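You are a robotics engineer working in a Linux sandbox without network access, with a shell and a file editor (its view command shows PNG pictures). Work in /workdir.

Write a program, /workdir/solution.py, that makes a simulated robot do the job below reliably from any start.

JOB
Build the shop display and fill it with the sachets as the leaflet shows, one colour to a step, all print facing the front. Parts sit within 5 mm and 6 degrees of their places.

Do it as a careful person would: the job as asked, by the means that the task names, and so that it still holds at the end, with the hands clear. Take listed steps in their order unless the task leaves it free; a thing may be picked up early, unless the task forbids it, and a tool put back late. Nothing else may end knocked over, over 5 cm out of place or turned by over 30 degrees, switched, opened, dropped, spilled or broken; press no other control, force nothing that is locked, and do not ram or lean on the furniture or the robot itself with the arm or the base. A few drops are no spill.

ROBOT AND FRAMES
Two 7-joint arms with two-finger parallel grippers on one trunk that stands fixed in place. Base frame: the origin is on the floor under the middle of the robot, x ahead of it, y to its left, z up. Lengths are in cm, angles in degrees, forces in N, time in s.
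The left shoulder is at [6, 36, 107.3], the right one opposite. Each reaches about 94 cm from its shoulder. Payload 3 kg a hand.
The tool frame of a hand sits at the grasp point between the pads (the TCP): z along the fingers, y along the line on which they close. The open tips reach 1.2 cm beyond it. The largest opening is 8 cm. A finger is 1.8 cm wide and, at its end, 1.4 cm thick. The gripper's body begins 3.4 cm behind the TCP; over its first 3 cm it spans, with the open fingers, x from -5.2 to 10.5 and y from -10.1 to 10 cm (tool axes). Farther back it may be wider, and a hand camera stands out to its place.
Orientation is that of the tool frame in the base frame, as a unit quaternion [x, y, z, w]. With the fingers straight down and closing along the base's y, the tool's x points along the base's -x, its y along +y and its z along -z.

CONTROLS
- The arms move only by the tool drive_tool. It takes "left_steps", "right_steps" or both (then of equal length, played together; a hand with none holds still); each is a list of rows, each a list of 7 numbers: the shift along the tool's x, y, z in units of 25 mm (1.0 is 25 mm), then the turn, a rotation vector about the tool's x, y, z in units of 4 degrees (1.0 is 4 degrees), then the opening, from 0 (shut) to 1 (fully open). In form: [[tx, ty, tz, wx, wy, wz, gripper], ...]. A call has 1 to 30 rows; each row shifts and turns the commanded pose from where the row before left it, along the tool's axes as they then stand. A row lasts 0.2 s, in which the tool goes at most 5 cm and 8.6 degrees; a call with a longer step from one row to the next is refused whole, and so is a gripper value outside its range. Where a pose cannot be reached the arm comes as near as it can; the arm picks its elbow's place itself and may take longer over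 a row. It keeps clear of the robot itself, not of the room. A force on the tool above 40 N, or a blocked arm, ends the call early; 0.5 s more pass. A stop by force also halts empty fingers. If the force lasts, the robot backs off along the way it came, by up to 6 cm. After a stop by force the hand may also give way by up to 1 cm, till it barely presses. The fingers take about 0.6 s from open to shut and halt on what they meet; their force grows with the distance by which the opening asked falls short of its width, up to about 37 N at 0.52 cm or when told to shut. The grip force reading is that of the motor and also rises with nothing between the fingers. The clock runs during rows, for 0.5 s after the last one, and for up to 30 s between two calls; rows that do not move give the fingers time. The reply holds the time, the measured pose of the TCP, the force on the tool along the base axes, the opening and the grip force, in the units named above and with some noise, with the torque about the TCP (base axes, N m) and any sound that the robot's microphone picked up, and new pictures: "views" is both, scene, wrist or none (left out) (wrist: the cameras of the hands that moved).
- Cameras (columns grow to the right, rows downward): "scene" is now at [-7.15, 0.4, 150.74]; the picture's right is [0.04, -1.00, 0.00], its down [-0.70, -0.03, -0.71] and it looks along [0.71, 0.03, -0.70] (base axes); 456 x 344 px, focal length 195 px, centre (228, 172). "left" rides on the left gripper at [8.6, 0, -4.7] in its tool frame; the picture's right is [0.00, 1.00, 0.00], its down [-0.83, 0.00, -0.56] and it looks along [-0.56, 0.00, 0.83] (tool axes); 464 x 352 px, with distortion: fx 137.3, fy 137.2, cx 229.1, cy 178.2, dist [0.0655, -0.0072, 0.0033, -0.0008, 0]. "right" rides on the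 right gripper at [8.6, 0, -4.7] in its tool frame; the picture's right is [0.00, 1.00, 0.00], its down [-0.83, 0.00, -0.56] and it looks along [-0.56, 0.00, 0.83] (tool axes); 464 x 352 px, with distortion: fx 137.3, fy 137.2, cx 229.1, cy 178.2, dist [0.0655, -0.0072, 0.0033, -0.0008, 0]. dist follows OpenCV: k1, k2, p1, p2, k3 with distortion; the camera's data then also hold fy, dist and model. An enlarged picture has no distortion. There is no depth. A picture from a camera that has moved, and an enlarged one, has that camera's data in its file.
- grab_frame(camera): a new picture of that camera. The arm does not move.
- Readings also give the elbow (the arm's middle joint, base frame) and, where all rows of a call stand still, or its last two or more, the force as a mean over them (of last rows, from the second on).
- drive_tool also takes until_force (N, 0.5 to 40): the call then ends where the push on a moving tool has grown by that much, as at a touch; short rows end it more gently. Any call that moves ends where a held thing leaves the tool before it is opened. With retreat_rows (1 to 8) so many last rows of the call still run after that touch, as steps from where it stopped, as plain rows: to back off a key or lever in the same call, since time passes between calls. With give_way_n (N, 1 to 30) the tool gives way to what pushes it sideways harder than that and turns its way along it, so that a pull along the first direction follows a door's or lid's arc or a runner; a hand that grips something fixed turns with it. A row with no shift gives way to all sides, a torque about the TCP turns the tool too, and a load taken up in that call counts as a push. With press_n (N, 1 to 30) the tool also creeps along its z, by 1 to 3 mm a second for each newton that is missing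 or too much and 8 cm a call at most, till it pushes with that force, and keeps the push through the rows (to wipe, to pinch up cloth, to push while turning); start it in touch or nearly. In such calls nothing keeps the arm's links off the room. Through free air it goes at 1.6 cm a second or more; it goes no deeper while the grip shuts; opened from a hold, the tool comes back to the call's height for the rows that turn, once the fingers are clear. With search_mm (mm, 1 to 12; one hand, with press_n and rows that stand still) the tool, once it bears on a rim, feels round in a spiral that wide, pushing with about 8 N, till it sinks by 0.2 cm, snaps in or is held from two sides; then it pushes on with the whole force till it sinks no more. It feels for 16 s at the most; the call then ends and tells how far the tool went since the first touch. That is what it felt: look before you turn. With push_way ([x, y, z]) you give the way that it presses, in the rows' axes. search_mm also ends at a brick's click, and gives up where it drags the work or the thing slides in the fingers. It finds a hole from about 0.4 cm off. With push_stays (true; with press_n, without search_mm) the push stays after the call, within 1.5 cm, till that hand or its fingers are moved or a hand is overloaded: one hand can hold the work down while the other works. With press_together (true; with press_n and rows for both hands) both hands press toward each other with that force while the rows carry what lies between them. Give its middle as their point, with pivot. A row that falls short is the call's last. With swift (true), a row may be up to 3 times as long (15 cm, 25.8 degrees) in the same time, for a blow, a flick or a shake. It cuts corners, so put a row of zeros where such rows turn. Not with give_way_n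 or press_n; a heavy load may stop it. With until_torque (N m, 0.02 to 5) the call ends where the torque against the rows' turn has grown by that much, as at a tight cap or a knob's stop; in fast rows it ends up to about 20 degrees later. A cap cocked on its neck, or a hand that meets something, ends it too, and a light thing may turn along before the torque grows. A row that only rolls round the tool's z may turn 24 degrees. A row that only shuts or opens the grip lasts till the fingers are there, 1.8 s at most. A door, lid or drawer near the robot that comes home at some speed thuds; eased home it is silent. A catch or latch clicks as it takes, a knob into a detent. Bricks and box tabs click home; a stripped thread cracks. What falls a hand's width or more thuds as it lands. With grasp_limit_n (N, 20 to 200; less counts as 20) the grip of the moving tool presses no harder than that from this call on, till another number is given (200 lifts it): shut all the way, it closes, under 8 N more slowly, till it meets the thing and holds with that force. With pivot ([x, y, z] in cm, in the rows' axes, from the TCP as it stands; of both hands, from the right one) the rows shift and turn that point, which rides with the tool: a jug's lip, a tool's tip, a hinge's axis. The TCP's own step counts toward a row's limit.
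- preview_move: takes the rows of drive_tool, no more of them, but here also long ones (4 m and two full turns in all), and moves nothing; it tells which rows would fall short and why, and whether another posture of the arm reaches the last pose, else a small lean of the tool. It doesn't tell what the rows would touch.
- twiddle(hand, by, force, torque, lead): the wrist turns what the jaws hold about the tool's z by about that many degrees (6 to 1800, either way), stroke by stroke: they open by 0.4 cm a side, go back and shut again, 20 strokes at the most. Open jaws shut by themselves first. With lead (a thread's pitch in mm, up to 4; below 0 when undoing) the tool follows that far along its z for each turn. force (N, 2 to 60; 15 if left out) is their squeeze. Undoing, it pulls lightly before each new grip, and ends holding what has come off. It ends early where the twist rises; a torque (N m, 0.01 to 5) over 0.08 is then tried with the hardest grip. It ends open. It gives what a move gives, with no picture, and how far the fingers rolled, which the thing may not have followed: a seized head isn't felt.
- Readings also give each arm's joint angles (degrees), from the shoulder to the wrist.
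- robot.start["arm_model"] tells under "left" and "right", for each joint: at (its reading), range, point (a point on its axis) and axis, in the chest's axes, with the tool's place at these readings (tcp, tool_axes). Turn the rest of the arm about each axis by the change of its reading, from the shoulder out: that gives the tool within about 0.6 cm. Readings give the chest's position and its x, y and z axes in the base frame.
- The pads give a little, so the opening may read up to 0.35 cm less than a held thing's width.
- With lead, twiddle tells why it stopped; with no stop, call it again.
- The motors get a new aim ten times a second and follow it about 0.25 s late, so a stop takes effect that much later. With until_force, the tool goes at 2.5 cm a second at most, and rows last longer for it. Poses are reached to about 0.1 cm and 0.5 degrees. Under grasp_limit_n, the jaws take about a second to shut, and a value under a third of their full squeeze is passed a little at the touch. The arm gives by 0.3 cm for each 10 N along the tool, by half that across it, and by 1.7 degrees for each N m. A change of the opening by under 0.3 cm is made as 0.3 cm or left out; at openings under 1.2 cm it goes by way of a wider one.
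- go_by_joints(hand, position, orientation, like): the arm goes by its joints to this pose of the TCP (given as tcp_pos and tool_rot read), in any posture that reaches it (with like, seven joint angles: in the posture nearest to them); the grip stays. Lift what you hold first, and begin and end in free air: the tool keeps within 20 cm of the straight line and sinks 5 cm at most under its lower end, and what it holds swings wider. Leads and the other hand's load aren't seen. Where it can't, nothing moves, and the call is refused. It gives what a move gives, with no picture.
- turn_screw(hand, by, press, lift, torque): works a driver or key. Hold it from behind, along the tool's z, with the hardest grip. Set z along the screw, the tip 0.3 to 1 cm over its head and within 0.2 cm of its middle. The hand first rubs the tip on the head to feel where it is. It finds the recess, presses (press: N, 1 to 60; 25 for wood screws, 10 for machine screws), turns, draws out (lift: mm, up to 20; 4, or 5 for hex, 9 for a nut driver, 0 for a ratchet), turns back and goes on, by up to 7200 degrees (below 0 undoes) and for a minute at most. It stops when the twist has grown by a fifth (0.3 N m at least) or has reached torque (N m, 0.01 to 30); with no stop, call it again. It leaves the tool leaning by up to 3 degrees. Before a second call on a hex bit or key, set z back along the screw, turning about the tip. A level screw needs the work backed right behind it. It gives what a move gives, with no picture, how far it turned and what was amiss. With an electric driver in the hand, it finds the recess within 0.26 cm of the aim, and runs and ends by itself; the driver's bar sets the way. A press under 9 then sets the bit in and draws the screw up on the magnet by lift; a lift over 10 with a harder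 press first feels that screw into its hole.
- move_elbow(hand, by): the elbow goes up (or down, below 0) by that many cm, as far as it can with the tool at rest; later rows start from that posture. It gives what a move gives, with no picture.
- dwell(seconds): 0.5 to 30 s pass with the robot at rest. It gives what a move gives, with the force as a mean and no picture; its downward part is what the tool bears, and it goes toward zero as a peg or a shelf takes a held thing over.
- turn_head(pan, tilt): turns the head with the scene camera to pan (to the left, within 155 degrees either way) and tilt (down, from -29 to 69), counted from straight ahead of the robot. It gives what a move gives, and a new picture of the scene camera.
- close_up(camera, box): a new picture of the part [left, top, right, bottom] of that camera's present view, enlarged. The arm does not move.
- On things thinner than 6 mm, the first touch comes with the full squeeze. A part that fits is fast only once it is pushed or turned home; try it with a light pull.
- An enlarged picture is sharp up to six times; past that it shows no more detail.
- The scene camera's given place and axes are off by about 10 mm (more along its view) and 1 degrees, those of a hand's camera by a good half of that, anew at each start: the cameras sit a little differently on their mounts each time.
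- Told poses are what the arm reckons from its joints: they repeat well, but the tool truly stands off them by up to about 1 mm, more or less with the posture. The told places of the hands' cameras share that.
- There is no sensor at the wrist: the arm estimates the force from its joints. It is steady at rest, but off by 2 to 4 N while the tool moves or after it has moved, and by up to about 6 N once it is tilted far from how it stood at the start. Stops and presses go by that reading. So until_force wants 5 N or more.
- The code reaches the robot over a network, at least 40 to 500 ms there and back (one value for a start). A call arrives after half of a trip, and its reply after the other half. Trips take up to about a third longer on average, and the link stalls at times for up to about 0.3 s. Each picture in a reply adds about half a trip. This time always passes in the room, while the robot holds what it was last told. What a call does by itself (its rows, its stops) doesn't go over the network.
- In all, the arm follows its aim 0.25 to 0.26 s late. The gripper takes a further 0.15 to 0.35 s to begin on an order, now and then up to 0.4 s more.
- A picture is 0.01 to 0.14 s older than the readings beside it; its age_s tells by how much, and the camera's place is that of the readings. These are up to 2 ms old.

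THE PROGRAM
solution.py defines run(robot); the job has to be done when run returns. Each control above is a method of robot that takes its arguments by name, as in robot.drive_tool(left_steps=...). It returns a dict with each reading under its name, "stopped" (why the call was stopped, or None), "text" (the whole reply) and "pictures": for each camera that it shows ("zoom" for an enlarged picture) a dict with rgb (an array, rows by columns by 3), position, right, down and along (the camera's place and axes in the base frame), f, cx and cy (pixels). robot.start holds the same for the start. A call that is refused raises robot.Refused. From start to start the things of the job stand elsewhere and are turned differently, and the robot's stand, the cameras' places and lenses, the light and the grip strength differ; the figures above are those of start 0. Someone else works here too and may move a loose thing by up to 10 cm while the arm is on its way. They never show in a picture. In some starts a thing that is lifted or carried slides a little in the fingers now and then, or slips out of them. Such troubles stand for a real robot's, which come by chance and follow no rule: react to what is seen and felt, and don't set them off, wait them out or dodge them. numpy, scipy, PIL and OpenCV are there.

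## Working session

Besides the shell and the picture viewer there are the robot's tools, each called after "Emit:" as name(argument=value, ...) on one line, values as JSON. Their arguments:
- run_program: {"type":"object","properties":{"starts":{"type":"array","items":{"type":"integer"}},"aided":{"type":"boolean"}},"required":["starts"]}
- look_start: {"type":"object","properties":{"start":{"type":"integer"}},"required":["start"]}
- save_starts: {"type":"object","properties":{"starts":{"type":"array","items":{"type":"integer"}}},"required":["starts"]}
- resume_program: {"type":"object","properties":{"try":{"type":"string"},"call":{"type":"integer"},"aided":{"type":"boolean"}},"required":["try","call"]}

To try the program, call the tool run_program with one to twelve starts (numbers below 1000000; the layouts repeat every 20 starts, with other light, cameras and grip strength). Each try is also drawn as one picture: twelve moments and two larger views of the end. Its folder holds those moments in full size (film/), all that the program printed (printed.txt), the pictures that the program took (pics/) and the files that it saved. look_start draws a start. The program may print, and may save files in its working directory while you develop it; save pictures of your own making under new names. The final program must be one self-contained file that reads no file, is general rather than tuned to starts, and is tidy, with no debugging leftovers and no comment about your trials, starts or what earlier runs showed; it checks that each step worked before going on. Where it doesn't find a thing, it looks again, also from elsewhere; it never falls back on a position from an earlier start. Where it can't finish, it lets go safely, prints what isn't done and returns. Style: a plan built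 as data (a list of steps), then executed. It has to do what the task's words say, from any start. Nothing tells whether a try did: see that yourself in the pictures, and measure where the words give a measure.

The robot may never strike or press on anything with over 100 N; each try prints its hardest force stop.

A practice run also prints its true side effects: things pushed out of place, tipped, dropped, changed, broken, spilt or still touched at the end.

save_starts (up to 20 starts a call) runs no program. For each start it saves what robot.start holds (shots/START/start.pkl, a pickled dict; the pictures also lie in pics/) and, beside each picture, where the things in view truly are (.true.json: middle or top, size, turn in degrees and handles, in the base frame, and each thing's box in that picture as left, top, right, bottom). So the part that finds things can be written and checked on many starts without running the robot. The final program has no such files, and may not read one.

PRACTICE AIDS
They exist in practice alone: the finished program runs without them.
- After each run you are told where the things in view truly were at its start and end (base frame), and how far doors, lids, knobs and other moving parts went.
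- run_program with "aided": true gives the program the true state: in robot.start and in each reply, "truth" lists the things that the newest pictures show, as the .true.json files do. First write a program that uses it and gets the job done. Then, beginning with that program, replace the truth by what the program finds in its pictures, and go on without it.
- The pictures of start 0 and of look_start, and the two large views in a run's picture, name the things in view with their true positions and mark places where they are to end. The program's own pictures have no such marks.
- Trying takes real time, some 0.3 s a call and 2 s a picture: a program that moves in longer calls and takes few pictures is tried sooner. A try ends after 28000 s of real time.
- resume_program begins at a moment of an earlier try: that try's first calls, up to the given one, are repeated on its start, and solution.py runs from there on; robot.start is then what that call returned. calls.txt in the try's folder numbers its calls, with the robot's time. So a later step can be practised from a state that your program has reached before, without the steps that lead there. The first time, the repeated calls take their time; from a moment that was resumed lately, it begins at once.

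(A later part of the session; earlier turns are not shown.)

```bash
cd /workdir && cat src/d_grips.py src/b_where.py src/z_debug.py build.py
```

```text
# ---------------------------------------------------------------------------- grips

THICKNESS = {"side": 0.6, "sachet": 0.3, "header": 0.4, "tag": 0.4}
IN_HAND = np.array([0.25, 0, 0.25, 0, 2.5, 0])  # the play of a part between the pads
SACHET_GRIP = shift(z=10.0) @ turn(z=90) @ DOWN


class Pinch:
    """A way to close the fingers on a part; the frame is in the part's, in the middle of what the pads cover."""

    def __init__(self, frame, depth, width, cost):
        self.frame, self.depth, self.width, self.cost = frame, depth, width, cost
        self.tool = self.skewed(0)

    def skewed(self, skew):
        """The tool's pose where the fingers meet a plate askew, to square it as they shut."""
        return self.frame @ turn(x=skew) @ shift(z=self.depth / 2 * np.cos(np.radians(skew)) - TIP)

    def span(self, skew):
        return self.depth * abs(np.sin(np.radians(skew))) + self.width / np.cos(np.radians(skew))


class Grip:
    """A planned grip: the tool's poses on the way in, and the part's pose in the hand afterward."""

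    def __init__(self, arm, way_in, opening, widths, in_hand, way_out=None):
        self.arm, self.way_in, self.opening = arm, way_in, opening
        self.widths, self.in_hand, self.way_out = widths, in_hand, way_out


def rim_of(part):
    """Where fingers may reach round a part: a point, the way in, the closing axis and the width there."""
    x, y, z = np.eye(3)
    both = (1, -1)
    if part.kind == "rail":
        places = list(itertools.product(np.arange(-7.5, 7.6, 1.5), both))
        return ([((0, along, 1.4 + 1.4 * s), -s * z, x, 2.2) for along, s in places]
                + [((1.1 * s, along, 1.4), -s * x, z, 2.8) for along, s in places]
                + [((0, 9.4 * s, 1.4), -s * y, axis, width) for s in both for axis, width in ((x, 2.2), (z, 2.8))])
    if part.kind == "side":
        teeth = [(notch - SIDE_X - 1.0, floor + 1.8) for notch, floor in STEPS]
        return ([((along, 0, 0), z, y, 0.6) for along in range(-8, 9, 2)]
                + [((9, 0, up), -x, y, 0.6) for up in range(1, 12, 2)]
                + [((-9, 0, 1.2), x, y, 0.6), ((7.5, 0, 12.8), -z, y, 0.6)]
                + [((along - 0.5, 0, top - 0.9), -z, y, 0.6) for along, top in teeth[1:]]
                + [((along, 0.3 * s, top / 2), -s * y, z, top) for along, top in teeth[:3] for s in both])
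    (_, half, height), width = part.high, THICKNESS[part.kind]
    across, ups = np.linspace(1 - half, half - 1, 2 * int(half / 2) + 1), np.linspace(1, height - 1, int(height / 2) + 1)
    rim = ([((0, along, height * (1 + s) / 2), -s * z, x, width) for along in across for s in both]
           + [((0, half * s, up), -s * y, x, width) for up in ups for s in both])
    if part.kind == "tag":
        rim += [((0.2 * s, along, 2.1), -s * x, z, 4.2) for along in (-2, 2) for s in both]
        rim += [((0, 0, 4.2), -z, y, 7.0)]
    return rim


def pinches_of(part):
    """All the ways to pinch a part, the steadiest first."""
    pinches = []
    for point, inward, axis, width in rim_of(part):
        extent = abs((part.high - part.low) @ inward)
        for depth, slant, sign in itertools.product((2.0, 1.35, 0.9) if extent > 2 else (extent - 0.1,),
                                                    (0, 20, -20, 40, -40, 60, -60) if extent > 2 else (0,), (1, -1)):
            frame = frame_at(point + depth / 2 * inward, sign * axis, inward) @ turn(y=slant)
            lever = np.linalg.norm(np.cross(frame[:3, 3] - part.middle, frame[:3, 2]))
            pinches.append(Pinch(frame, depth, width, lever / 10 + abs(slant) / 80 + (2 - depth) ** 2 / 2))
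    return sorted(pinches, key=lambda pinch: pinch.cost)


def hands_apart(first, first_width, second, second_width):
    """Whether two hands can hold a part at once, and each of them come and go."""
    return all(clearance(hand_at(first @ shift(z=-a), min(first_width + 2, OPEN)),
                         hand_at(second @ shift(z=-b), min(second_width + 2, OPEN))) > 0.7
               for a, b in ((0, 0), (4, 0), (0, 4)))


def by_corner(kind, along, down, raised, first=0.0, second=0.0):
    """A part's pose from where its first lower corner is, how much higher the second, and how far each is across."""
    half = {"side": 9.0, "rail": 9.4, "sachet": 4.1, "header": 9.4, "tag": 3.5}[kind]
    frame = turn(z=90) if kind == "side" else np.eye(4)
    per_cm = np.degrees(1 / (2 * half))
    return (frame @ shift(first, along - half, -down) @ turn(z=(first - second) * per_cm)
            @ turn(x=raised * per_cm) @ shift(0, half) @ inverse(frame))


def way_into_slot(kind, wiggle):
    """Poses of a part, from its goal, that lead into the slot: one corner, then the other, each feeling to and fro."""
    feel, back = [wiggle, -wiggle] if wiggle else [], -0.1 - wiggle / 2
    way = ([(0.25, -0.3, 0.7), (0.25, 0.15, 0.7)] + [(0.25, 0.2, 0.7, each) for each in feel]
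           + [(0.25, 0.4, 0.7), (back, 0.4, 0.7), (back, 0.45, 0.3)] + [(back, 0.45, 0.2, 0, each) for each in feel]
           + [(-0.1, 0.45, 0), (0, 0.7, 0)])
    return [shift(z=mouth) @ by_corner(kind, *each) for mouth in MOUTHS[kind] for each in way]


def edge_cloud(shots, centre, radius=24.0):
    """Points in space where several pictures agree on an edge."""
    images = [cv2.GaussianBlur(shot.image, (0, 0), 0.8) for shot in shots]
    lines = [cv2.Canny(np.clip(image * (70, 30, 30) + (-150, 110, 110), 0, 255).astype(np.uint8), 16, 36, L2gradient=True)
             for image in images]
    nearness = [np.exp(-0.5 * cv2.distanceTransform(255 - line, cv2.DIST_L2, 3) ** 2) for line in lines]
    heights, cloud = np.arange(TABLE - 0.3, TABLE + 24, 0.12), []
    for shot, image, line in zip(shots, images, lines):
        pixels = np.argwhere(line)[::2, ::-1].astype(float)
        eye, rays = shot.pose[:3, 3], shot.rays(pixels)
        free = cast(eye, rays, shot.robot_parts)[1] < 0
        pixels, rays = pixels[free], rays[free]
        points = (eye + rays[:, None] * ((heights - eye[2]) / rays[:, 2:])[..., None]).astype(np.float32)
        bright = shot.read(pixels[:, None], cv2.dilate(image, np.ones((5, 5))))
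        votes = []
        for other, other_image, near in zip(shots, images, nearness):
            if other is not shot:
                there = other.project(points)[0]
                unlike = ((other.read(there, cv2.dilate(other_image, np.ones((5, 5)))) - bright) ** 2).sum(2)
                votes.append(other.read(there, near) * other.shows(there) / (1 + unlike / 0.25))
        rating = np.sort(votes, axis=0)[-4:].mean(0)
        best = rating.argmax(1)
        second = np.where(np.abs(heights - heights[best, None]) > 0.8, rating, 0).max(1)
        sure = (rating.max(1) > 0.55) & (rating.max(1) > second + 0.08)
        cloud.append(points[np.arange(len(best)), best][sure])
    cloud = np.concatenate(cloud)
    cloud = cloud[np.linalg.norm((cloud - centre)[:, :2], axis=1) < radius]
    cloud = cloud[KDTree(cloud).query(cloud, [5])[0][:, 0] < 0.35]
    return cloud[np.unique(np.round(cloud / 0.3), axis=0, return_index=True)[1]]


def unexplained(cloud, scene):
    """The points that lie neither on a known part nor on an edge of a known carrier."""
    for thing in scene:
        if thing.pose is not None and len(cloud):
            beyond = np.abs(carry(inverse(thing.pose), cloud)[:, None] - thing.boxes.mean(1)) - np.ptp(thing.boxes, axis=1) / 2
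            on_it = (beyond < 0.4).all(2)
            if thing.kind in CARRIERS:
                on_it &= (beyond > -0.4).sum(2) > 1
            cloud = cloud[~on_it.any(1)]
    return cloud


def poses_in_cloud(cloud, thing, count=14):
    """Likely poses of a thing among points: one of its long edges along a line of them, a face toward more."""
    if len(cloud) < 10:
        return []
    cell, random, tree = 0.15, np.random.default_rng(0), KDTree(cloud)
    grid = np.stack(np.meshgrid(*(np.arange(a - 1, b + 1, cell) for a, b in zip(thing.low, thing.high)), indexing="ij"), -1)
    credit = np.zeros(grid.shape[:3], np.float32)
    for limits in thing.boxes:
        beyond = np.sort(np.abs(grid - limits.mean(0)) - np.ptp(limits, axis=0) / 2)
        credit = np.maximum(credit, np.exp(-(np.maximum(beyond, 0) ** 2).sum(3) / 0.1)
                            * (0.3 + 0.7 * np.exp(-np.minimum(beyond[..., 1], 0) ** 2 / 0.1)))
    placings = []
    for rotation in Rotation.create_group("O").as_rotvec(degrees=True):
        corners = carry(turn(*rotation), thing.corners)
        low, high = corners.min(0), corners.max(0)
        if high[0] - low[0] > 4 and high[1] - low[1] > 2:
            placings += [shift(-x, -low[1], -high[2]) @ turn(*rotation) for x in np.arange(low[0], high[0], 0.45)]
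    to_cells = (np.diag([1 / cell] * 3 + [1]) @ shift(*1 + cell / 2 - thing.low) @ inverse(placings))[:, :3].astype(np.float32)
    rated = []
    for first, second in cloud[random.integers(len(cloud), size=(2500, 2))]:
        near = cloud[tree.query_ball_point(first, 1.3)]
        if len(near) < 6 or np.linalg.norm(second - first) > 2 * thing.radius:
            continue
        for reach in (1.3, 3.0, 8.0):
            origin = near.mean(0)
            along = np.linalg.eigh(np.cov(near.T))[1][:, 2]
            on_line = (np.linalg.norm(np.cross(cloud - origin, along), axis=1) < 0.3) & (np.abs((cloud - origin) @ along) < 2.5 * reach)
            near = cloud[on_line] if on_line.sum() > 5 else near
        up = np.cross(along, second - origin)
        if np.linalg.norm(up) < 1 or len(near) < 8:
            continue
        frame = shift(*origin)
        frame[:3, :3] = np.c_[along, np.cross(unit(up), along), unit(up)] * ((1, 1, 1) if up[2] > 0 else (-1, 1, -1))
        local = carry(inverse(frame), cloud)
        local = local[(local[:, 1] > -0.6) & (np.abs(local[:, 2] + 1.2) < 1.8) & (np.abs(local[:, :2]) < 2 * thing.radius).all(1)]
        cells = (to_cells[:, :, :3] @ local.T.astype(np.float32) + to_cells[:, :, 3:]).astype(int)
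        rating = credit.ravel()[np.ravel_multi_index(tuple(cells.transpose(1, 0, 2)), credit.shape, mode="clip")].sum(1)
        rated.append((rating.max(), frame @ placings[rating.argmax()]))
    poses = []
    for _, pose in sorted(rated, key=lambda each: -each[0]):
        corners = carry(pose, list(itertools.product(*zip(thing.low, thing.high))))
        if carry(pose, thing.corners)[:, 2].min() > TABLE - 1.2 and all(other.query(corners)[0].max() > 1.2 for _, other in poses):
            poses.append((pose, KDTree(corners)))
        if len(poses) == count:
            break
    return [pose for pose, _ in poses]


import sys as _sys, pickle as _pk, time as _tm, traceback as _tb
np.set_printoptions(precision=2, suppress=True, linewidth=250, legacy='1.25')
_D = dict(log=None, t=0, shots=[], new=[], snaps=[], truth={}, job=None, n=0)
def ps(T): return np.r_[T[:3, 3], turn_of(T)]
def dlog(*a):
    if _D['log'] is None: _D['log'] = open('log.txt', 'w')
    print(f"[{_D['t']:.0f} c{_D['n']} s{len(_D['snaps'])}]", *[round(x, 2) if isinstance(x, float) else x for x in a], file=_D['log'], flush=True)
def dmove(arm, aim, reply, options):
    extra = {k: v for k, v in reply.items() if not k.startswith(('left_', 'right_', 'chest', 'head', 'stopped')) and 'joints allow' not in k and k not in ('t', 'text', 'pictures', 'truth', 'stopped')}
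    dlog('  mv', arm.name[0], aim[:3, 3], 'err', arm.pose[:3, 3] - aim[:3, 3], round(gap(aim, arm.pose)[1], 1), 'F', arm.force, 'w', arm.width, 'q', arm.joints.astype(int), *(['STOP', reply['stopped'].split(';')[0][11:150].replace('the force on the tool changed by as much as was asked', 'touch')] if reply['stopped'] else []), *(['EXTRA', extra] if extra else []))
def djob(job): _D['job'] = job
def dshot(shot, reply):
    shot.number = len(_D['shots']); _D['new'].append(shot)
    _D['shots'].append(dict(camera=shot.camera, pic={k: v for k, v in reply['pictures']['zoom'].items() if k != 'rgb'}, robot=[(p.pose, p.boxes) for p in shot.robot_parts],
                            jpg=cv2.imencode('.jpg', shot.rgb, [cv2.IMWRITE_JPEG_QUALITY, 96, cv2.IMWRITE_JPEG_SAMPLING_FACTOR, cv2.IMWRITE_JPEG_SAMPLING_FACTOR_444])[1]))
    if 'truth' in reply:
        if _D.get('tt') != _D['t']: _D['truth'] = {}
        _D['tt'] = _D['t']
        _D['truth'].update({tuple(t['centre']): t for t in reply['truth']})
def dtruth(part):
    l = [t for t in _D['truth'].values() if part.kind in t['name']]
    if not l or part.pose is None: return ''
    t = min(l, key=lambda t: np.linalg.norm(part.centre - t['centre']))
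    return f"<{part.kind} est-true {part.centre - t['centre']} yaw {t['yaw']} tilt {t['tilt']}>"
def dsnap(tag, **more):
    j = _D['job']; ix = {t: i for i, t in enumerate(j.scene)}
    _D['snaps'].append(dict(more, step=_D.get('step'), lost={ix[p]: T for p, T in j.lost.items()}, homes={ix[p]: T for p, T in j.homes.items()}, keep=[(k.pose, k.boxes) for k in j.keep_out], aims={a.name: a.aim for a in j.arms}, lens=dict(j.cameras.lenses['scene'], rgb=None), tag=tag, t=_D['t'], call=_D['n'], shots=[(s.number, s.slack) for s in _D['new']], mounts=dict(j.cameras.mounts), truth=list(_D['truth'].values()),
        things=[(t.kind, t.colour, None if t.pose is None else t.pose.copy()) for t in j.scene], seats={ix[p]: (ix[c], T) for p, (c, T) in j.seats.items()}, built={k: ix[p] for k, p in j.built.items()},
        arms={a.name: (a.pose, a.width, ix.get(a.held), a.in_hand, a.opening) for a in (j.left, j.right)}))
    _D['new'] = []
def dskip(number):
    if _D.get('resume') and number == 0:
        j = _D['job']; s = _D['resume']; sc = j.scene
        for t, (kind, colour, pose) in zip(sc, s['things']): t.dress(colour); t.pose = pose
        j.seats = {sc[p]: (sc[c], T) for p, (c, T) in s['seats'].items()}; j.built = {k: sc[p] for k, p in s['built'].items()}
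        j.lost = {sc[p]: T for p, T in s['lost'].items()}; j.homes = {sc[p]: T for p, T in s['homes'].items()}
        j.keep_out = [Thing('obstacle', p, boxes=[(b, 'white') for b in bs]) for p, bs in s['keep']]
        j.cameras.mounts.update(s['mounts']); j.cameras.lenses['scene'] = dict(s['lens'], rgb=j.cameras.lenses['scene']['rgb'])
        for k, v in s.get('extra', {}).items(): setattr(j, k, v)
        for a in j.arms:
            _, _, h, a.in_hand, a.opening = s['arms'][a.name]; a.held = None if h is None else sc[h]; a.aim = s['aims'][a.name]
            a.read(j.robot.drive_tool(**{a.name + '_steps': a.rows([a.aim])}))
    if _D.get('resume') and number < _D['resume']['step']: return True
    if number > _D.get('last', 99): return True
    _D['step'] = number; dlog('STEP', number, PLAN[number][0]); dsnap('step')
class _Robot:
    def __init__(s, r): s._r = r; s.start = _D.get('start') or r.start; s.Refused = r.Refused
    def __getattr__(s, n):
        def f(**k):
            _D['n'] += 1
            r = getattr(s._r, n)(**k)
            _D['t'] = r.get('t', _D['t']); return r
        return f
_run = run
def run(robot):
    t0 = _tm.time()
    try: _run(_Robot(robot))
    except BaseException:
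        dlog('CRASH', ' < '.join(f'{f.name}:{f.lineno}' for f in _tb.extract_tb(_sys.exc_info()[2])[::-1]), repr(_sys.exc_info()[1])); print(_tb.format_exc()[-90:])
    finally:
        dlog('END real', _tm.time() - t0, 'cpu', _tm.process_time())
        try:
            j = _D['job']; j.cameras.shoot('scene', np.r_[outline(j.base), carry(j.base.pose, [(9, 0, 28)])], 2); j.overview(); dsnap('end')
        except BaseException: pass
        _pk.dump(dict(shots=_D['shots'], snaps=_D['snaps'], start=_D.get('start') or robot.start), open('dbg.pkl', 'wb'))
"""build.py dev|final [extra.py] [resume=RUN:SNAP] [last=STEP]: joins src/[a-y]_*.py into solution.py (#D lines and z_debug only in dev)"""
import sys,glob,pickle,base64,zlib
mode=sys.argv[1]; opt=dict(a.split('=') for a in sys.argv[2:] if '=' in a)
s=''.join(open(f).read() for f in sorted(glob.glob('/workdir/src/[a-y]_*.py')))
for f in sys.argv[2:]:
    if '=' not in f: s+='\n'+open(f).read()
if mode=='dev': s+=open('/workdir/src/z_debug.py').read()
else: s=''.join(l for l in s.splitlines(True) if not l.rstrip().endswith('#D'))
if 'resume' in opt:
    r,k=opt['resume'].split(':'); D=pickle.load(open(f'/workdir/runs/{r}/dbg.pkl','rb')); sn=D['snaps'][int(k)]; st=dict(D['start'])
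    st['pictures']={c:dict(p,rgb=p['rgb']*0) for c,p in st['pictures'].items()}
    s+=f"import base64 as _b, zlib as _z\n_D['resume'], _D['start'] = _pk.loads(_z.decompress(_b.b64decode({base64.b64encode(zlib.compress(pickle.dumps((sn,st))))!r})))\n_D['n'] = {sn['call']}\n"
    print('resume',r,'call',sn['call'],sn['tag'],'step',sn['step'])
if 'last' in opt: s+=f"_D['last'] = {opt['last']}\n"
compile(s,'solution.py','exec'); open('/workdir/solution.py','w').write(s); print(len(s.splitlines()),'lines')
```

```bash
cd /workdir && OMP_NUM_THREADS=1 python3 fin.py 021_start63 021_start42 && ls runs/021_start42 && cat runs/021_start42/printed.txt | head -50; cat fin.py t1.py lean.py
```

```text
calls.txt
dbg.pkl
film
film.png
log.txt
pics
printed.txt
solution.py
The display is built and filled.
"""fin.py RUN... : end close-ups, cropped round the display"""
exec(open('/workdir/src/dev.py').read())
ims=[]
for r in sys.argv[1:]:
    shots,scene=snap(load(r),-1); s=shots[-2]
    px=s.project(np.r_[outline(scene[0]),carry(scene[0].pose,[(9,11,27),(9,-11,27)])])[0]; k=520/np.ptp(px[:,1]); c=(px.min(0)+px.max(0))/2*k
    im=cv2.getRectSubPix(draw(s,[],scene,k),(380,530),tuple(map(float,c))); cv2.putText(im,r[9:],(4,18),0,.6,(0,255,255),2); ims.append(im)
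sheet(ims,min(len(ims),4))
exec(open('/workdir/src/dev.py').read())
for r in sys.argv[1:]:
    D=load(r); hist={}
    for k,s in enumerate(D['snaps']):
        b=[t for t in s['truth'] if 'base' in t['name']]
        for t in s['truth']:
            if 'sachet' in t['name'] and b:
                B=shift(*b[0]['centre'])@turn(z=b[0]['yaw']); p=carry(inverse(s['things'][0][2]),t['centre'])
                if abs(p[1])<6 and abs(p[0])<9:
                    row=int(round((p[0]+5.87)/3))
                    if abs(p[2]-(1.2+STEPS[row][1]+5.2))<.3: hist.setdefault((row,int(np.sign(p[1]))),[]).append((k,t['tilt'],round(p[0]-STEPS[row][0],2)))
    for key,h in sorted(hist.items()):
        print(r,key,[h[i] for i in range(len(h)) if i==0 or h[i][1]!=h[i-1][1]],h[-1][0])
print(D['snaps'][20]['truth'][0])
exec(open('/workdir/src/dev.py').read())
for r in sys.argv[1:]:
    D=load(r); H={}
    for s in D['snaps']:
        if s['tag']!='step': continue
        for place,i in s['built'].items():
            if place[0]=='sachet': H.setdefault(place[1:],[]).append(turn_of(inverse(s['things'][0][2])@s['things'][i][2])[1])
    print(r)
    for k,h in H.items(): print('%2d%2d'%k,'   '*(15-len(h))+''.join('%3d'%round(v) for v in h))
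```

```bash
cd /workdir && cat src/b_vision.py | sed -n 1,297p
```

```text
# ---------------------------------------------------------------------------- seeing

# Log brightness and two log colour ratios; differences of these hardly depend on the light.
FEATURES = np.array([[0.33, 0.34, 0.33], [2.0, -2.0, 0.0], [0.0, 2.0, -2.0]], np.float32).T


def features(rgb):
    return np.log(np.asarray(rgb, np.float32) + 12) @ FEATURES


class Shot:
    """An undistorted picture, its camera's pose and the robot's own boxes at that moment."""

    def __init__(self, picture, camera, mounts, robot_parts):
        self.camera, self.mounts, self.robot_parts = camera, mounts, robot_parts
        self.rgb = np.asarray(picture["rgb"])
        self.image = cv2.GaussianBlur(features(self.rgb), (0, 0), 0.7)
        self.focal = picture["f"]
        self.middle = np.array([picture["cx"], picture["cy"]]) - 0.5
        axes = np.array([picture["right"], picture["down"], picture["along"]]).T
        self.told = shift(*picture["position"])
        self.told[:3, :3] = Rotation.from_matrix(axes).as_matrix()
        self.slack = np.eye(4)
        self.subject = None  # set where only one thing is to be fitted to this picture

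    @property
    def pose(self):
        return self.slack @ self.told @ self.mounts[self.camera]

    def project(self, points):
        local = carry(inverse(self.pose), points)
        depth = np.maximum(local[..., 2:], 1e-3)
        return local[..., :2] / depth * self.focal + self.middle, depth[..., 0]

    def rays(self, pixels):
        local = np.c_[(pixels - self.middle) / self.focal, np.ones(len(pixels))]
        return unit(local @ self.pose[:3, :3].T)

    def shows(self, pixels, rim=4):
        return ((pixels > rim) & (pixels < np.array(self.rgb.shape[1::-1]) - 1 - rim)).all(-1)

    def read(self, pixels, image=None):
        image = self.image if image is None else image
        pixels = np.clip(pixels, -1e4, 1e4).astype(np.float32)
        return cv2.remap(image, pixels, None, cv2.INTER_LINEAR, borderMode=cv2.BORDER_REPLICATE)


def cast(eye, rays, things):
    """For each ray: how far it goes, which thing it meets (-1: none) and the colour there."""
    reach = np.where(rays[:, 2] < -0.02, (TABLE - 0.15 - eye[2]) / np.minimum(rays[:, 2], -0.02), 1e3)
    met = np.full(len(rays), -1)
    colour = np.tile(np.array(COLOURS["table"], float), (len(rays), 1))
    for number, thing in enumerate(things):
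        to_centre = thing.centre - eye
        near = np.flatnonzero(to_centre @ to_centre - (rays @ to_centre) ** 2 < thing.radius ** 2)
        if not len(near):
            continue
        local = rays[near] @ thing.pose[:3, :3] + 1e-12
        planes = (thing.boxes - carry(inverse(thing.pose), eye))[None] / local[:, None, None]
        entries = np.minimum(planes[:, :, 0], planes[:, :, 1])
        enter, leave = entries.max(2), np.maximum(planes[:, :, 0], planes[:, :, 1]).min(2)
        enter[(enter > leave) | (enter < 0)] = np.inf
        rows, first = np.arange(len(near)), enter.argmin(1)
        face = entries[rows, first].argmax(1)
        upward = -np.sign(local[rows, face]) * thing.pose[2, face]
        shaded = thing.colours[first] * (0.64 + 0.36 * upward)[:, None]
        closer = enter[rows, first] < reach[near]
        hit = near[closer]
        reach[hit], met[hit], colour[hit] = enter[rows, first][closer], number, shaded[closer]
    return reach, met, colour


class Edges:
    """The edge samples of a thing that a shot should show, with the colour step expected at each."""

    def __init__(self, shot, thing, scene):
        self.shot, self.thing = shot, thing
        eye = shot.pose[:3, 3]
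        points = carry(thing.pose, thing.points)
        pixels, depth = shot.project(points)
        along = shot.project(points + 0.01 * thing.pose[:3, thing.axes].T)[0] - pixels
        scale = shot.focal / depth
        keep = np.flatnonzero(shot.shows(pixels) & (np.linalg.norm(along, axis=1) > 0.002 * scale))
        points, pixels, along, scale = points[keep], pixels[keep], unit(along[keep]), scale[keep]
        across = along @ [[0, 1], [-1, 0]]
        things = [thing] + [t for t in scene if t is not thing and t.pose is not None] + shot.robot_parts
        probes = np.concatenate([pixels + side * across for side in (-1.5, 1.5, -0.04, 0.04)])
        reach, met, colour = (v.reshape(4, len(keep), *v.shape[1:])
                              for v in cast(eye, shot.rays(probes), things))
        tint = features(colour)
        step = tint[1] - tint[0]
        size = np.linalg.norm(step, axis=1)
        distance = np.linalg.norm(points - eye, axis=1)
        own = ((met[2:] == 0) & (np.abs(reach[2:] - distance) < 0.12)).any(0)
        clear = ((met == 0) | (reach > distance - 0.6)).all(0)
        if thing.kind == "rail":  # from close by, the dark of a pocket is narrower than its mouth
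            clear &= (distance > 14) | (colour[:2].sum(2) > sum(COLOURS["slot"])).all(0)
        keep_too = own & clear & (size > 0.2) & (np.linalg.norm(tint[3] - tint[2], axis=1) > 0.6 * size)
        self.points, self.pixels, self.along, self.across, self.scale, self.step, self.size = (
            v[keep_too] for v in (points, pixels, along, across, scale, step, size))
        self.axes = thing.axes[keep][keep_too]
        in_shadow = ((met[2:] != 0) & (reach[2:] < distance + 0.4)).any(0)[keep_too]
        self.weight = np.clip(self.size / 0.9, 0.3, 1.0) * np.where(in_shadow, 0.3, 1.0)

    def __len__(self):
        return len(self.points)

    def likeness(self, steps):
        """How well colour steps (samples by places by features) match the expected ones."""
        along = np.einsum("npk,nk->np", steps, unit(self.step).astype(np.float32))
        agree = along / (np.sqrt(np.einsum("npk,npk->np", steps, steps)) + 1e-6)
        return np.maximum(along, 0) * agree ** 2 / np.clip(self.size, 0.5, 1.6)[:, None]

    def scan(self, reach):
        """Rates the picture across each sample, up to reach cm either way."""
        self.half = int(np.clip(reach * np.percentile(self.scale, 80), 5, 90))
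        offsets = np.arange(-self.half - 1, self.half + 2)
        line = self.pixels[:, None] + offsets[None, :, None] * self.across[:, None]
        spread = np.clip(0.08 * self.scale, 0.7, 2.5)[:, None, None] * self.along[:, None]
        values = sum(self.shot.read(line + k * spread) for k in (-1, 0, 1)) / 3
        self.profile = self.likeness(values[:, 2:] - values[:, :-2]) * self.shot.shows(line[:, 1:-1], 1)
        before, here, after = self.profile[:, :-2], self.profile[:, 1:-1], self.profile[:, 2:]
        peak = (here >= before) & (here > after) & (here > 0.08)
        self.strength = np.where(peak, np.tanh(here / 0.35), 0)
        self.offsets = offsets[2:-2] + peak * 0.5 * (after - before) / (2 * here - before - after + 1e-6)

    def nearest(self, expected, width):
        """The offset and strength of the best peak near the expected offset of each sample."""
        rating = self.strength ** 2 * np.exp(-0.5 * ((self.offsets - expected[:, None]) / width[:, None]) ** 2)
        rows, best = np.arange(len(self)), rating.argmax(1)
        return self.offsets[rows, best], self.strength[rows, best]

    def slope(self, frame):
        """Pixels across each edge for a shift (cm) and turn (degrees) of the thing in a frame."""
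        pose = self.shot.pose
        lean = ((self.pixels - self.shot.middle) * self.across).sum(1) / self.shot.focal
        push = self.scale[:, None] * np.c_[self.across, -lean] @ pose[:3, :3].T
        twist = np.radians(np.cross(self.points - frame[:3, 3], push))
        return np.c_[push @ frame[:3, :3], twist @ frame[:3, :3]]


class Play:
    """How far some things may be off together: three shifts and three turns in a frame."""

    def __init__(self, things, spread, frame=None):
        self.things, self.spread = things, np.array(spread, float)
        self.frame = things[0].pose if frame is None else frame

    def slope(self, edges):
        return edges.slope(self.frame) if edges.thing in self.things else None

    def apply(self, move):
        for thing in self.things:
            thing.pose = self.frame @ move @ inverse(self.frame) @ thing.pose


class MountPlay:
    """How far a camera may sit off its told place on its mount."""

    def __init__(self, mounts, camera, spread):
        self.mounts, self.camera, self.spread = mounts, camera, np.array(spread, float)

    def slope(self, edges):
        return -edges.slope(edges.shot.pose) if edges.shot.camera == self.camera else None

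    def apply(self, move):
        self.mounts[self.camera] = self.mounts[self.camera] @ move


class ShotPlay:
    """How far the pose told with some pictures, all from one place, may be off."""

    def __init__(self, shots, spread):
        self.shots, self.spread = shots, np.array(spread, float)

    def slope(self, edges):
        return -edges.slope(edges.shot.pose) if edges.shot in self.shots else None

    def apply(self, move):
        for shot in self.shots:
            shot.slack = shot.pose @ move @ inverse(shot.pose) @ shot.slack


def scanned_edges(shots, things, scene, reach):
    found = [Edges(shot, thing, scene) for shot in shots for thing in things if shot.subject in (None, thing)]
    found = [edges for edges in found if len(edges)]
    for edges in found:
        edges.scan(reach)
    return found


def nudge(play, amount):
    amount = amount * play.spread
    play.apply(shift(*amount[:3]) @ turn(*amount[3:]))


def seek(shots, play, scene, reach):
    """Moves things to the best of many poses within their play, so that a fit can take over."""
    found = scanned_edges(shots, play.things, scene, reach)
    random = np.random.default_rng(0)
    slopes = [(play.slope(edges) * play.spread).astype(np.float32) for edges in found]
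    best = np.zeros((1, 6))
    for count, width, blur in ((2500, 1.0, 0.09), (1200, 0.25, 0.05), (800, 0.08, 0.025)):
        tries = np.r_[best, best[random.integers(len(best), size=count)] + width * random.normal(size=(count, 6))]
        rating = -0.3 * (tries ** 2 * (play.spread > 0)).sum(1)
        for edges, slope in zip(found, slopes):
            pixels = max(1.0, blur * edges.half)
            smooth = maximum_filter1d(np.tanh(edges.profile / 0.35), 2 * int(pixels / 2) + 1, axis=1)
            smooth = np.pad(gaussian_filter1d(smooth, pixels, axis=1), ((0, 0), (1, 1)))
            index = np.clip(slope @ tries.T.astype(np.float32) + edges.half + 1.5, 0, 2 * edges.half + 2)
            rating += edges.weight @ np.take_along_axis(smooth, index.astype(int), 1)
        best = tries[np.argsort(-rating)[:25]]
    nudge(play, best[0])


def fit(shots, things, plays, scene, widths=(0.2, 0.08)):
    """Least squares on the edges of things, within the given plays, looking ever more narrowly."""
    total = np.zeros(6 * len(plays))
    for width in widths:
        found = scanned_edges(shots, things, scene, 3 * width)
        slopes = [np.zeros((len(edges), len(total))) for edges in found]
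        for (edges, slope), (k, play) in itertools.product(zip(found, slopes), enumerate(plays)):
            part = play.slope(edges)
            if part is not None:
                slope[:, 6 * k:6 * k + 6] = part * play.spread
        change = np.zeros(len(total))
        for narrow in (1.0, 1.0, 0.8, 0.6, 0.5, 0.5):
            normal, right = np.eye(len(total)), -total.copy()
            for edges, slope in zip(found, slopes):
                expected, window = slope @ change, np.maximum(narrow * width * edges.scale, 1.0)
                offset, strength = edges.nearest(expected, 1.5 * window)
                noise = 0.7 + 0.05 * edges.scale
                weight = edges.weight * strength / (1 + ((offset - expected) / window) ** 2) ** 2 / noise ** 2
                normal += slope.T @ (weight[:, None] * slope)
                right += slope.T @ (weight * offset)
            change = np.linalg.solve(normal, right)
        total += change
        for k, play in enumerate(plays):
            nudge(play, change[6 * k:6 * k + 6])


def tally(shots, thing, scene):
    """How much of a thing's edges the pictures show and how much they should, for each direction."""
    seen, expected = np.zeros(3), np.zeros(3)
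    for edges in scanned_edges(shots, [thing], scene, 0.3):
        window = 0.8 + 0.07 * edges.scale
        offset, strength = edges.nearest(np.zeros(len(edges)), window)
        there = (np.abs(offset) < 1.3 * window) * np.minimum(strength / 0.45, 1)
        seen += np.bincount(edges.axes, edges.weight * there, 3)
        expected += np.bincount(edges.axes, edges.weight, 3)
    return seen, expected


def support(shots, thing, scene):
    """The share of a thing's expected edges that the pictures show, with each direction counting."""
    seen, expected = tally(shots, thing, scene)
    if expected.sum() < 5:
        return 0.0
    say = np.minimum(expected, 12)
    return float(say @ (seen / (expected + 1e-9)) / say.sum())


def evidence(shots, thing, scene):
    """The edges that the pictures show of a thing, less those that they fail to show."""
    seen, expected = tally(shots, thing, scene)
    return float(seen.sum() - 0.8 * (expected - seen).sum())


def sweep(shot, thing, scene, lies, area, pitch, count=1):
    """The best poses of a thing over an area ((x0, x1), (y0, y1)), for each way it may lie."""
    grid = np.stack(np.meshgrid(*(np.arange(a, b + pitch, pitch) for a, b in area), [0.0]), -1).reshape(-1, 3)
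    middle, before = grid.mean(0), thing.pose
    camera = inverse(shot.pose)
    moves = ((grid - middle) @ camera[:3, :3].T).astype(np.float32)
    scale = shot.focal / shot.project(middle + (0, 0, TABLE))[1]
    image = cv2.GaussianBlur(shot.image, (0, 0), max(0.3 * pitch * scale, 0.5))
    ratings = np.zeros((len(lies), len(grid)))
    for rating, lie in zip(ratings, lies):
        thing.pose = shift(*middle) @ lie
        edges = Edges(shot, thing, scene)
        if len(edges) < 8:
            continue
        side = (0.7 * pitch * edges.scale[:, None] * edges.across)[:, None].astype(np.float32)
        for first in range(0, len(grid), 4000):
            local = carry(camera, edges.points).astype(np.float32)[:, None] + moves[first:first + 4000]
            pixels = local[..., :2] * (shot.focal / np.maximum(local[..., 2:], 1)) + shot.middle.astype(np.float32)
            match = edges.likeness(shot.read(pixels + side, image) - shot.read(pixels - side, image))
            rating[first:first + 4000] = edges.weight @ np.tanh(match / 0.5) / edges.weight.sum()
    thing.pose = before
    poses = []
    for _ in range(count):
        lie, place = np.unravel_index(ratings.argmax(), ratings.shape)
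        poses.append(shift(*grid[place]) @ lies[lie])
        ratings[:, np.linalg.norm(grid - grid[place], axis=1) < 2.5] = -1
    return poses
```

View /workdir/pics/m.png

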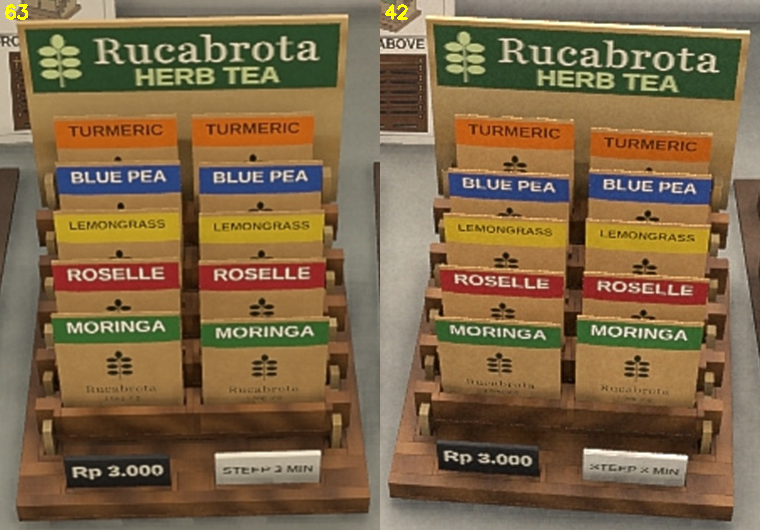

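```bash
cd /workdir && OMP_NUM_THREADS=1 python3 lean.py 021_start63 021_start42; cat ends.py; cat src/dev.py; ls src/old; cat src/old/x1.py
```

```text
021_start63
 0 1   2  2  2  2  2  2  2  2  2  2  2  2  2  2  2  2  3  3  2  2
 0-1   4  0  0  0  0 -1 -1 -1 -1 -1 -1 -1 -1 -1 -1 -1 -1 -1  0
 1 1   1  3  3  3  3  3  3  3  3  3  3  3  3  3  3  4  3
 1-1   2  3  3  3  2  2  2  2  2  2  2  2  2  2  2  2
 2 1      0 -4  3  3  3  2  3  3  3  3  3  3  3  3
 2-1         0  2  1  1  1  1  1  1  1  1  1  1  1
 3 1               0 -5  3  3  3  3  3  2  2  2  2
 3-1                  0  2  2  2  2  2  2  2  2  3
 4 1                        0 -5  2  2  2  2  2  2
 4-1                           0  3  3  3  3  3  3
021_start42
 0 1  -2 -5  1  1  1  1  1  1  1  1  1  1  1  1  1  1 -5 -5 -6 -6
 0-1  -1 -2 -2 -2 -2 -2 -2 -2 -1 -1 -1 -1 -1 -1 -1 -1 -1 -1 -2
 1 1   4  5 -4 -4 -4 -4 -4 -4 -4 -4 -4 -4 -4 -5 -5 -5 -6
 1-1   3 -4 -4 -4 -4 -4 -5 -5 -5 -5 -5 -5 -5 -5 -5 -5
 2 1      3  4 -3 -3 -3 -3 -3 -3 -3 -3 -3 -3 -3 -3
 2-1        -2 -3 -3 -3 -3 -3 -3 -3 -3 -3 -3 -4 -4
 3 1              -1 -5 -4 -4 -5 -5 -5 -5 -5 -5 -5
 3-1                  0 -2 -2 -2 -2 -2 -2 -2 -4 -5
 4 1                        3  4  2  2  0  0  0  0
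 4-1                           3 -2 -2 -6 -6 -6 -6
exec(open('/workdir/src/dev.py').read())
ims=[]
for r in sys.argv[3:]:
    r,*k=r.split(':'); D=load(r); shots,scene=snap(D,int(k[0]) if k else -1); ims.append(draw(shots[int(k[1]) if k else -1],scene if len(k)>2 else [],scene,float(sys.argv[2])))
sheet(ims,int(sys.argv[1]))
import pickle,time,sys
import glob
for _f in sorted(glob.glob('/workdir/src/[a-y]_*.py')): exec(compile(open(_f).read(),_f,'exec'))
np.set_printoptions(precision=2,suppress=True,linewidth=160)
def draw(shot,things,scene,k=2):
    im=cv2.resize(shot.rgb[...,::-1].copy(),None,fx=k,fy=k,interpolation=cv2.INTER_CUBIC)
    for e in scanned_edges([shot],[t for t in things if t.pose is not None],scene,.3):
        w=.8+.07*e.scale; o,s=e.nearest(np.zeros(len(e)),w)
        for p,a,oo,ss,ww in zip(e.pixels,e.along,o,s,w):
            c=(0,255,0) if abs(oo)<1.3*ww and ss>.3 else (255,0,255)
            q=(p+.5)*k-.5
            cv2.line(im,tuple(((q-a*2.5)*16).astype(int)),tuple(((q+a*2.5)*16).astype(int)),c,1,cv2.LINE_AA,4)
    return im
def sheet(ims,cols,name='/workdir/pics/m.png'):
    h=max(i.shape[0] for i in ims);w=max(i.shape[1] for i in ims)
    M=np.zeros((h*((len(ims)+cols-1)//cols),w*cols,3),'u1')
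    for n,i in enumerate(ims): M[n//cols*h:n//cols*h+i.shape[0],n%cols*w:n%cols*w+i.shape[1]]=i
    cv2.imwrite(name,M)
def ps(T): return np.r_[T[:3,3],turn_of(T)]
def faces(shots,thing,scene,extra=()):
    """least-squares offset of each box face"""
    rows={};A=[];b=[];W=[]
    for th in (thing,*extra):
      for e in scanned_edges(shots,[th],scene,.6):
        o,s=e.nearest(np.zeros(len(e)),.2*e.scale); J=e.slope(th.pose)[:,:3]; L=carry(inverse(th.pose),e.points)
        for i in range(len(e)):
            if s[i]<.4: continue
            A.append({rows.setdefault((k,round(L[i,k],2)),len(rows)):J[i,k]/e.scale[i] for k in range(3) if k!=e.axes[i]}); b.append(o[i]/e.scale[i]); W.append(e.weight[i])
    M=np.zeros((len(A),len(rows)))
    for i,a in enumerate(A):
        for j,v in a.items(): M[i,j]=v
    b=np.array(b);x=np.zeros(len(rows))
    for c in (.3,.2,.1,.07,.05,.05):
        w=np.array(W)/(1+((b-M@x)/c)**2); x=np.linalg.solve(M.T@(w[:,None]*M)+.5*np.eye(len(x)),M.T@(w*b))
    n=(w[:,None]*M**2).sum(0)
    print(thing,' '.join(f"{'xyz'[k]}{v:g}:{x[j]:+.2f}" for (k,v),j in sorted(rows.items()) if n[j]>1.5))
def fingers(tool,w):
    return [Thing('obstacle',tool,boxes=[box(1.3,(s*(w/2-.3),s*(w/2+1.7)),(-1.5,1.5),'robot') for s in (1,-1)]+[box(1.4,(s*(w/2),s*(w/2+3)),(-4,-1),'robot') for s in (1,-1)]+[box(3.2,10.2,(-12,-3.3),'robot')])]
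def load(run):
    run=run if '/' in run else glob.glob(f'/workdir/runs/{run}')[0]
    return pickle.load(open(run+'/dbg.pkl','rb'))
def snap(D,k):
    s=D['snaps'][k]; mounts=dict(s['mounts']); shots=[]
    scene=[Thing(kind,pose,col) for kind,col,pose in s['things']]
    for n,slack in s['shots']:
        d=D['shots'][n]; sh=Shot(dict(d['pic'],rgb=cv2.imdecode(d['jpg'],1)),d['camera'],mounts,[Thing('obstacle',p,boxes=[(b,'robot') for b in bs]) for p,bs in d['robot']]); sh.slack=slack; shots.append(sh)
    return shots,scene
def dlog(*a): print(*[round(x,2) if isinstance(x,float) else x for x in a])
def djob(j): pass
def dsnap(*a,**k): pass
def dtruth(p): return ''
class Mock:
    Refused=KeyError
    def __init__(s,start): s.start=start
    def preview_move(s,**k): return {}
def restore(D,k):
    """a Builder on a mock robot, in the state of snap k"""
    s=D['snaps'][k]; j=Builder(Mock(D.get('start') or pickle.load(open('/workdir/shots/0/start.pkl','rb')))); sc=j.scene
    for t,(kind,colour,pose) in zip(sc,s['things']): t.dress(colour); t.pose=pose
    j.seats={sc[p]:(sc[c],T) for p,(c,T) in s['seats'].items()}; j.built={k:sc[p] for k,p in s['built'].items()}
    j.lost={sc[p]:T for p,T in s.get('lost',{}).items()}; j.cameras.mounts.update(s['mounts'])
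    j.keep_out=[Thing('obstacle',p,boxes=[(b,'white') for b in bs]) for p,bs in s.get('keep',[])]
    for a in j.arms:
        a.pose,a.width,h,a.in_hand,a.opening=s['arms'][a.name]; a.held=None if h is None else sc[h]; a.aim=a.pose
    return j
def rectify(shot,pose,o,u,v,w,h,ppc):
    """picture of the plane through o spanned by u (right), v (down) in the frame pose; ticks each cm"""
    U,V=np.meshgrid((np.arange(int(w*ppc))+.5)/ppc,(np.arange(int(h*ppc))+.5)/ppc)
    P=np.array(o,float)+U[...,None]*np.array(u,float)+V[...,None]*np.array(v,float)
    im=shot.read(shot.project(carry(pose,P))[0],shot.rgb)[...,::-1].copy()
    for k in range(int(w)+1): im[:6,min(int(k*ppc),im.shape[1]-1)]=(0,255,0)
    for k in range(int(h)+1): im[min(int(k*ppc),im.shape[0]-1),:6]=(0,255,0)
    return im
d_job_v1.py
meas.py
meas2.py
meas3.py
mini.py
t1.py
x1.py
def run(robot):
    job = Job(robot)
    job.survey()
    job.calibrate(job.left)
    job.calibrate_head()
    job.read_tray()
    job.park(job.left)
    job.calibrate(job.right)
    job.read_rack()
    job.draw_base_near()
    job.park(job.left)
    rng = np.random.default_rng(int(robot.start['left_tcp_pos'][0] * 100))
    order = [job.sides[0], job.sachets[2], job.sachets[4], job.sachets[0], job.sachets[5], job.sachets[3], job.sachets[1], job.header, job.rails[0], job.tags[int(rng.integers(2))]]
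    for part in order:
        arm = job.left if part.kind in ('rail', 'tag') else job.right
        if part.kind == 'rail': job.park(job.right)
        try:
            if part.kind == 'header' and arm.stretch(job.grip_poses(arm, part)[0]) > 70: continue
            job.pick(arm, part)
            end = job.base.pose @ shift(rng.uniform(-6, 6), rng.uniform(-5, 5), {'sachet': 13, 'tag': 4}.get(part.kind, 13)) @ inverse(arm.in_hand)
            top = shift(z=end[2, 3] - arm.aim[2, 3]) @ arm.aim
            path = arm.path([top, end], 2.5)
            k = int(rng.integers(1, min(len(path), 26)))
            rows = arm.rows(path[:k] + [path[k - 1]])
            for r in rows[-2:]: r[-1] = min(1, (THICKNESS[part.kind] + 0.8) / 8)
            r = robot.drive_tool(**{arm.name + '_steps': rows}); arm.read(r); arm.aim = arm.pose
            dlog('DROP', part, k, len(path), r['stopped'], arm.width)
        except Trouble as e:
            dlog('DROP trouble', e)
            if not arm.held:
                arm.aim = arm.pose; arm.set_opening(max(arm.opening, arm.width + 1, 2) if arm.width < 7 else 8); arm.move(shift(z=10) @ arm.aim); continue
        c = part.centre
        arm.held, part.pose = None, None
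        arm.glide(shift(z=max(0, 100 - arm.aim[2, 3])) @ arm.aim)
        job.ring(arm, c)
        _D['snaps'][-1].update(part=job.scene.index(part), centre=c)
```

```bash
cd /workdir && for d in runs/*/; do if [ -f $d/log.txt ]; then awk -v d=$(basename $d) '/STEP/{step=$0; sub(/.*STEP /,"",step); n++} /TROUBLE|CRASH/{t=$0; sub(/ c[0-9]+ s/," s",t); print d, "|", step, "|", substr(t,1,90)} END{}' $d/log.txt; fi; done | grep -E "slipped|not where" ; ls runs | wc -l; ls runs | tail -60 | tr '\n' ' '
```

```text
020_start49 | 12 set in rail 4 | [411 s41] TROUBLE the rail slipped out of the fingers
65
004_start3 004_start4 004_start5 004_start6 004_start7 004_start8 004_start9 005_start10 005_start11 005_start13 005_start17 005_start18 006_start0 007_start0 008_start0 009_start1 010_start1 011_start1 012_start1 012_start3 012_start4 012_start9 013_start1 013_start12 013_start14 013_start15 013_start4 013_start9 014_start1 014_start14 014_start15 014_start19 014_start4 014_start9 015_start15 015_start18 015_start4 016_start12 016_start14 016_start3 016_start4 016_start9 017_start1 017_start13 017_start14 017_start18 017_start4 017_start8 018_start13 018_start18 019_start23 019_start29 019_start36 019_start38 020_start37 020_start43 020_start49 020_start56 021_start42 021_start63 
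```

```bash
cd /workdir && for d in runs/0{11,12,13,14,15,16,17,18,19,20,21}*/; do f=$d/log.txt; [ -f $f ] || f=$d/printed.txt; echo "$(basename $d) steps=$(grep -c STEP $f) last=$(grep STEP $f | tail -1 | sed 's/.*STEP//' | cut -c1-28) | $(awk '/STEP/{step=$0; sub(/.*STEP /,"",step)} /left the tool|slipped/{print substr(step,1,30) "@" substr($0,1,5)}' $f | uniq | tr '\n' ';')"; done; grep -l -E "left the tool|slipped" runs/*/*.txt
```

```text
011_start1 steps=0 last= | 
012_start1 steps=0 last= | 
012_start3 steps=0 last= | @[287 ;@    r;@<run_;
012_start4 steps=0 last= | 
012_start9 steps=0 last= | 
013_start1 steps=0 last= | 
013_start12 steps=0 last= | @[102 ;
013_start14 steps=0 last= | @[97 c;
013_start15 steps=0 last= | 
013_start4 steps=0 last= | 
013_start9 steps=0 last= | @[203 ;
014_start1 steps=0 last= | 
014_start14 steps=0 last= | 
014_start15 steps=0 last= | 
014_start19 steps=0 last= | 
014_start4 steps=0 last= | 
014_start9 steps=0 last= | @[235 ;@[256 ;
015_start15 steps=0 last= | 
015_start18 steps=0 last= | 
015_start4 steps=0 last= | 
016_start12 steps=0 last= | @[351 ;
016_start14 steps=0 last= | 
016_start3 steps=0 last= | 
016_start4 steps=0 last= | 
016_start9 steps=0 last= | 
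017_start1 steps=26 last= 25 set in the header | 
017_start13 steps=11 last= 10 set in rail 2 | 
017_start14 steps=24 last= 23 set in the right orange  | 
017_start18 steps=26 last= 25 set in the header | 
017_start4 steps=18 last= 17 set in the right red sac | 
017_start8 steps=26 last= 25 set in the header | 
018_start13 steps=20 last= 19 set in the right yellow  | 
018_start18 steps=9 last= 8 set in the right side | 
019_start23 steps=29 last= 28 set in the steeping tag | 
019_start29 steps=29 last= 28 set in the steeping tag | 
019_start36 steps=27 last= 26 slide the rack back | 
019_start38 steps=29 last= 28 set in the steeping tag | 
020_start37 steps=30 last= 29 take the hands clear | 
020_start43 steps=30 last= 29 take the hands clear | 
020_start49 steps=30 last= 29 take the hands clear | 12 set in rail 4@[411 ;
020_start56 steps=30 last= 29 take the hands clear | 
021_start42 steps=35 last= 34 take the hands clear | 
021_start63 steps=35 last= 34 take the hands clear | 
runs/012_start3/log.txt
runs/012_start3/printed.txt
runs/013_start12/log.txt
runs/013_start12/printed.txt
runs/013_start14/log.txt
runs/013_start14/printed.txt
runs/013_start9/log.txt
runs/013_start9/printed.txt
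runs/014_start9/log.txt
runs/014_start9/printed.txt
runs/016_start12/log.txt
runs/020_start49/log.txt
runs/020_start49/printed.txt
```

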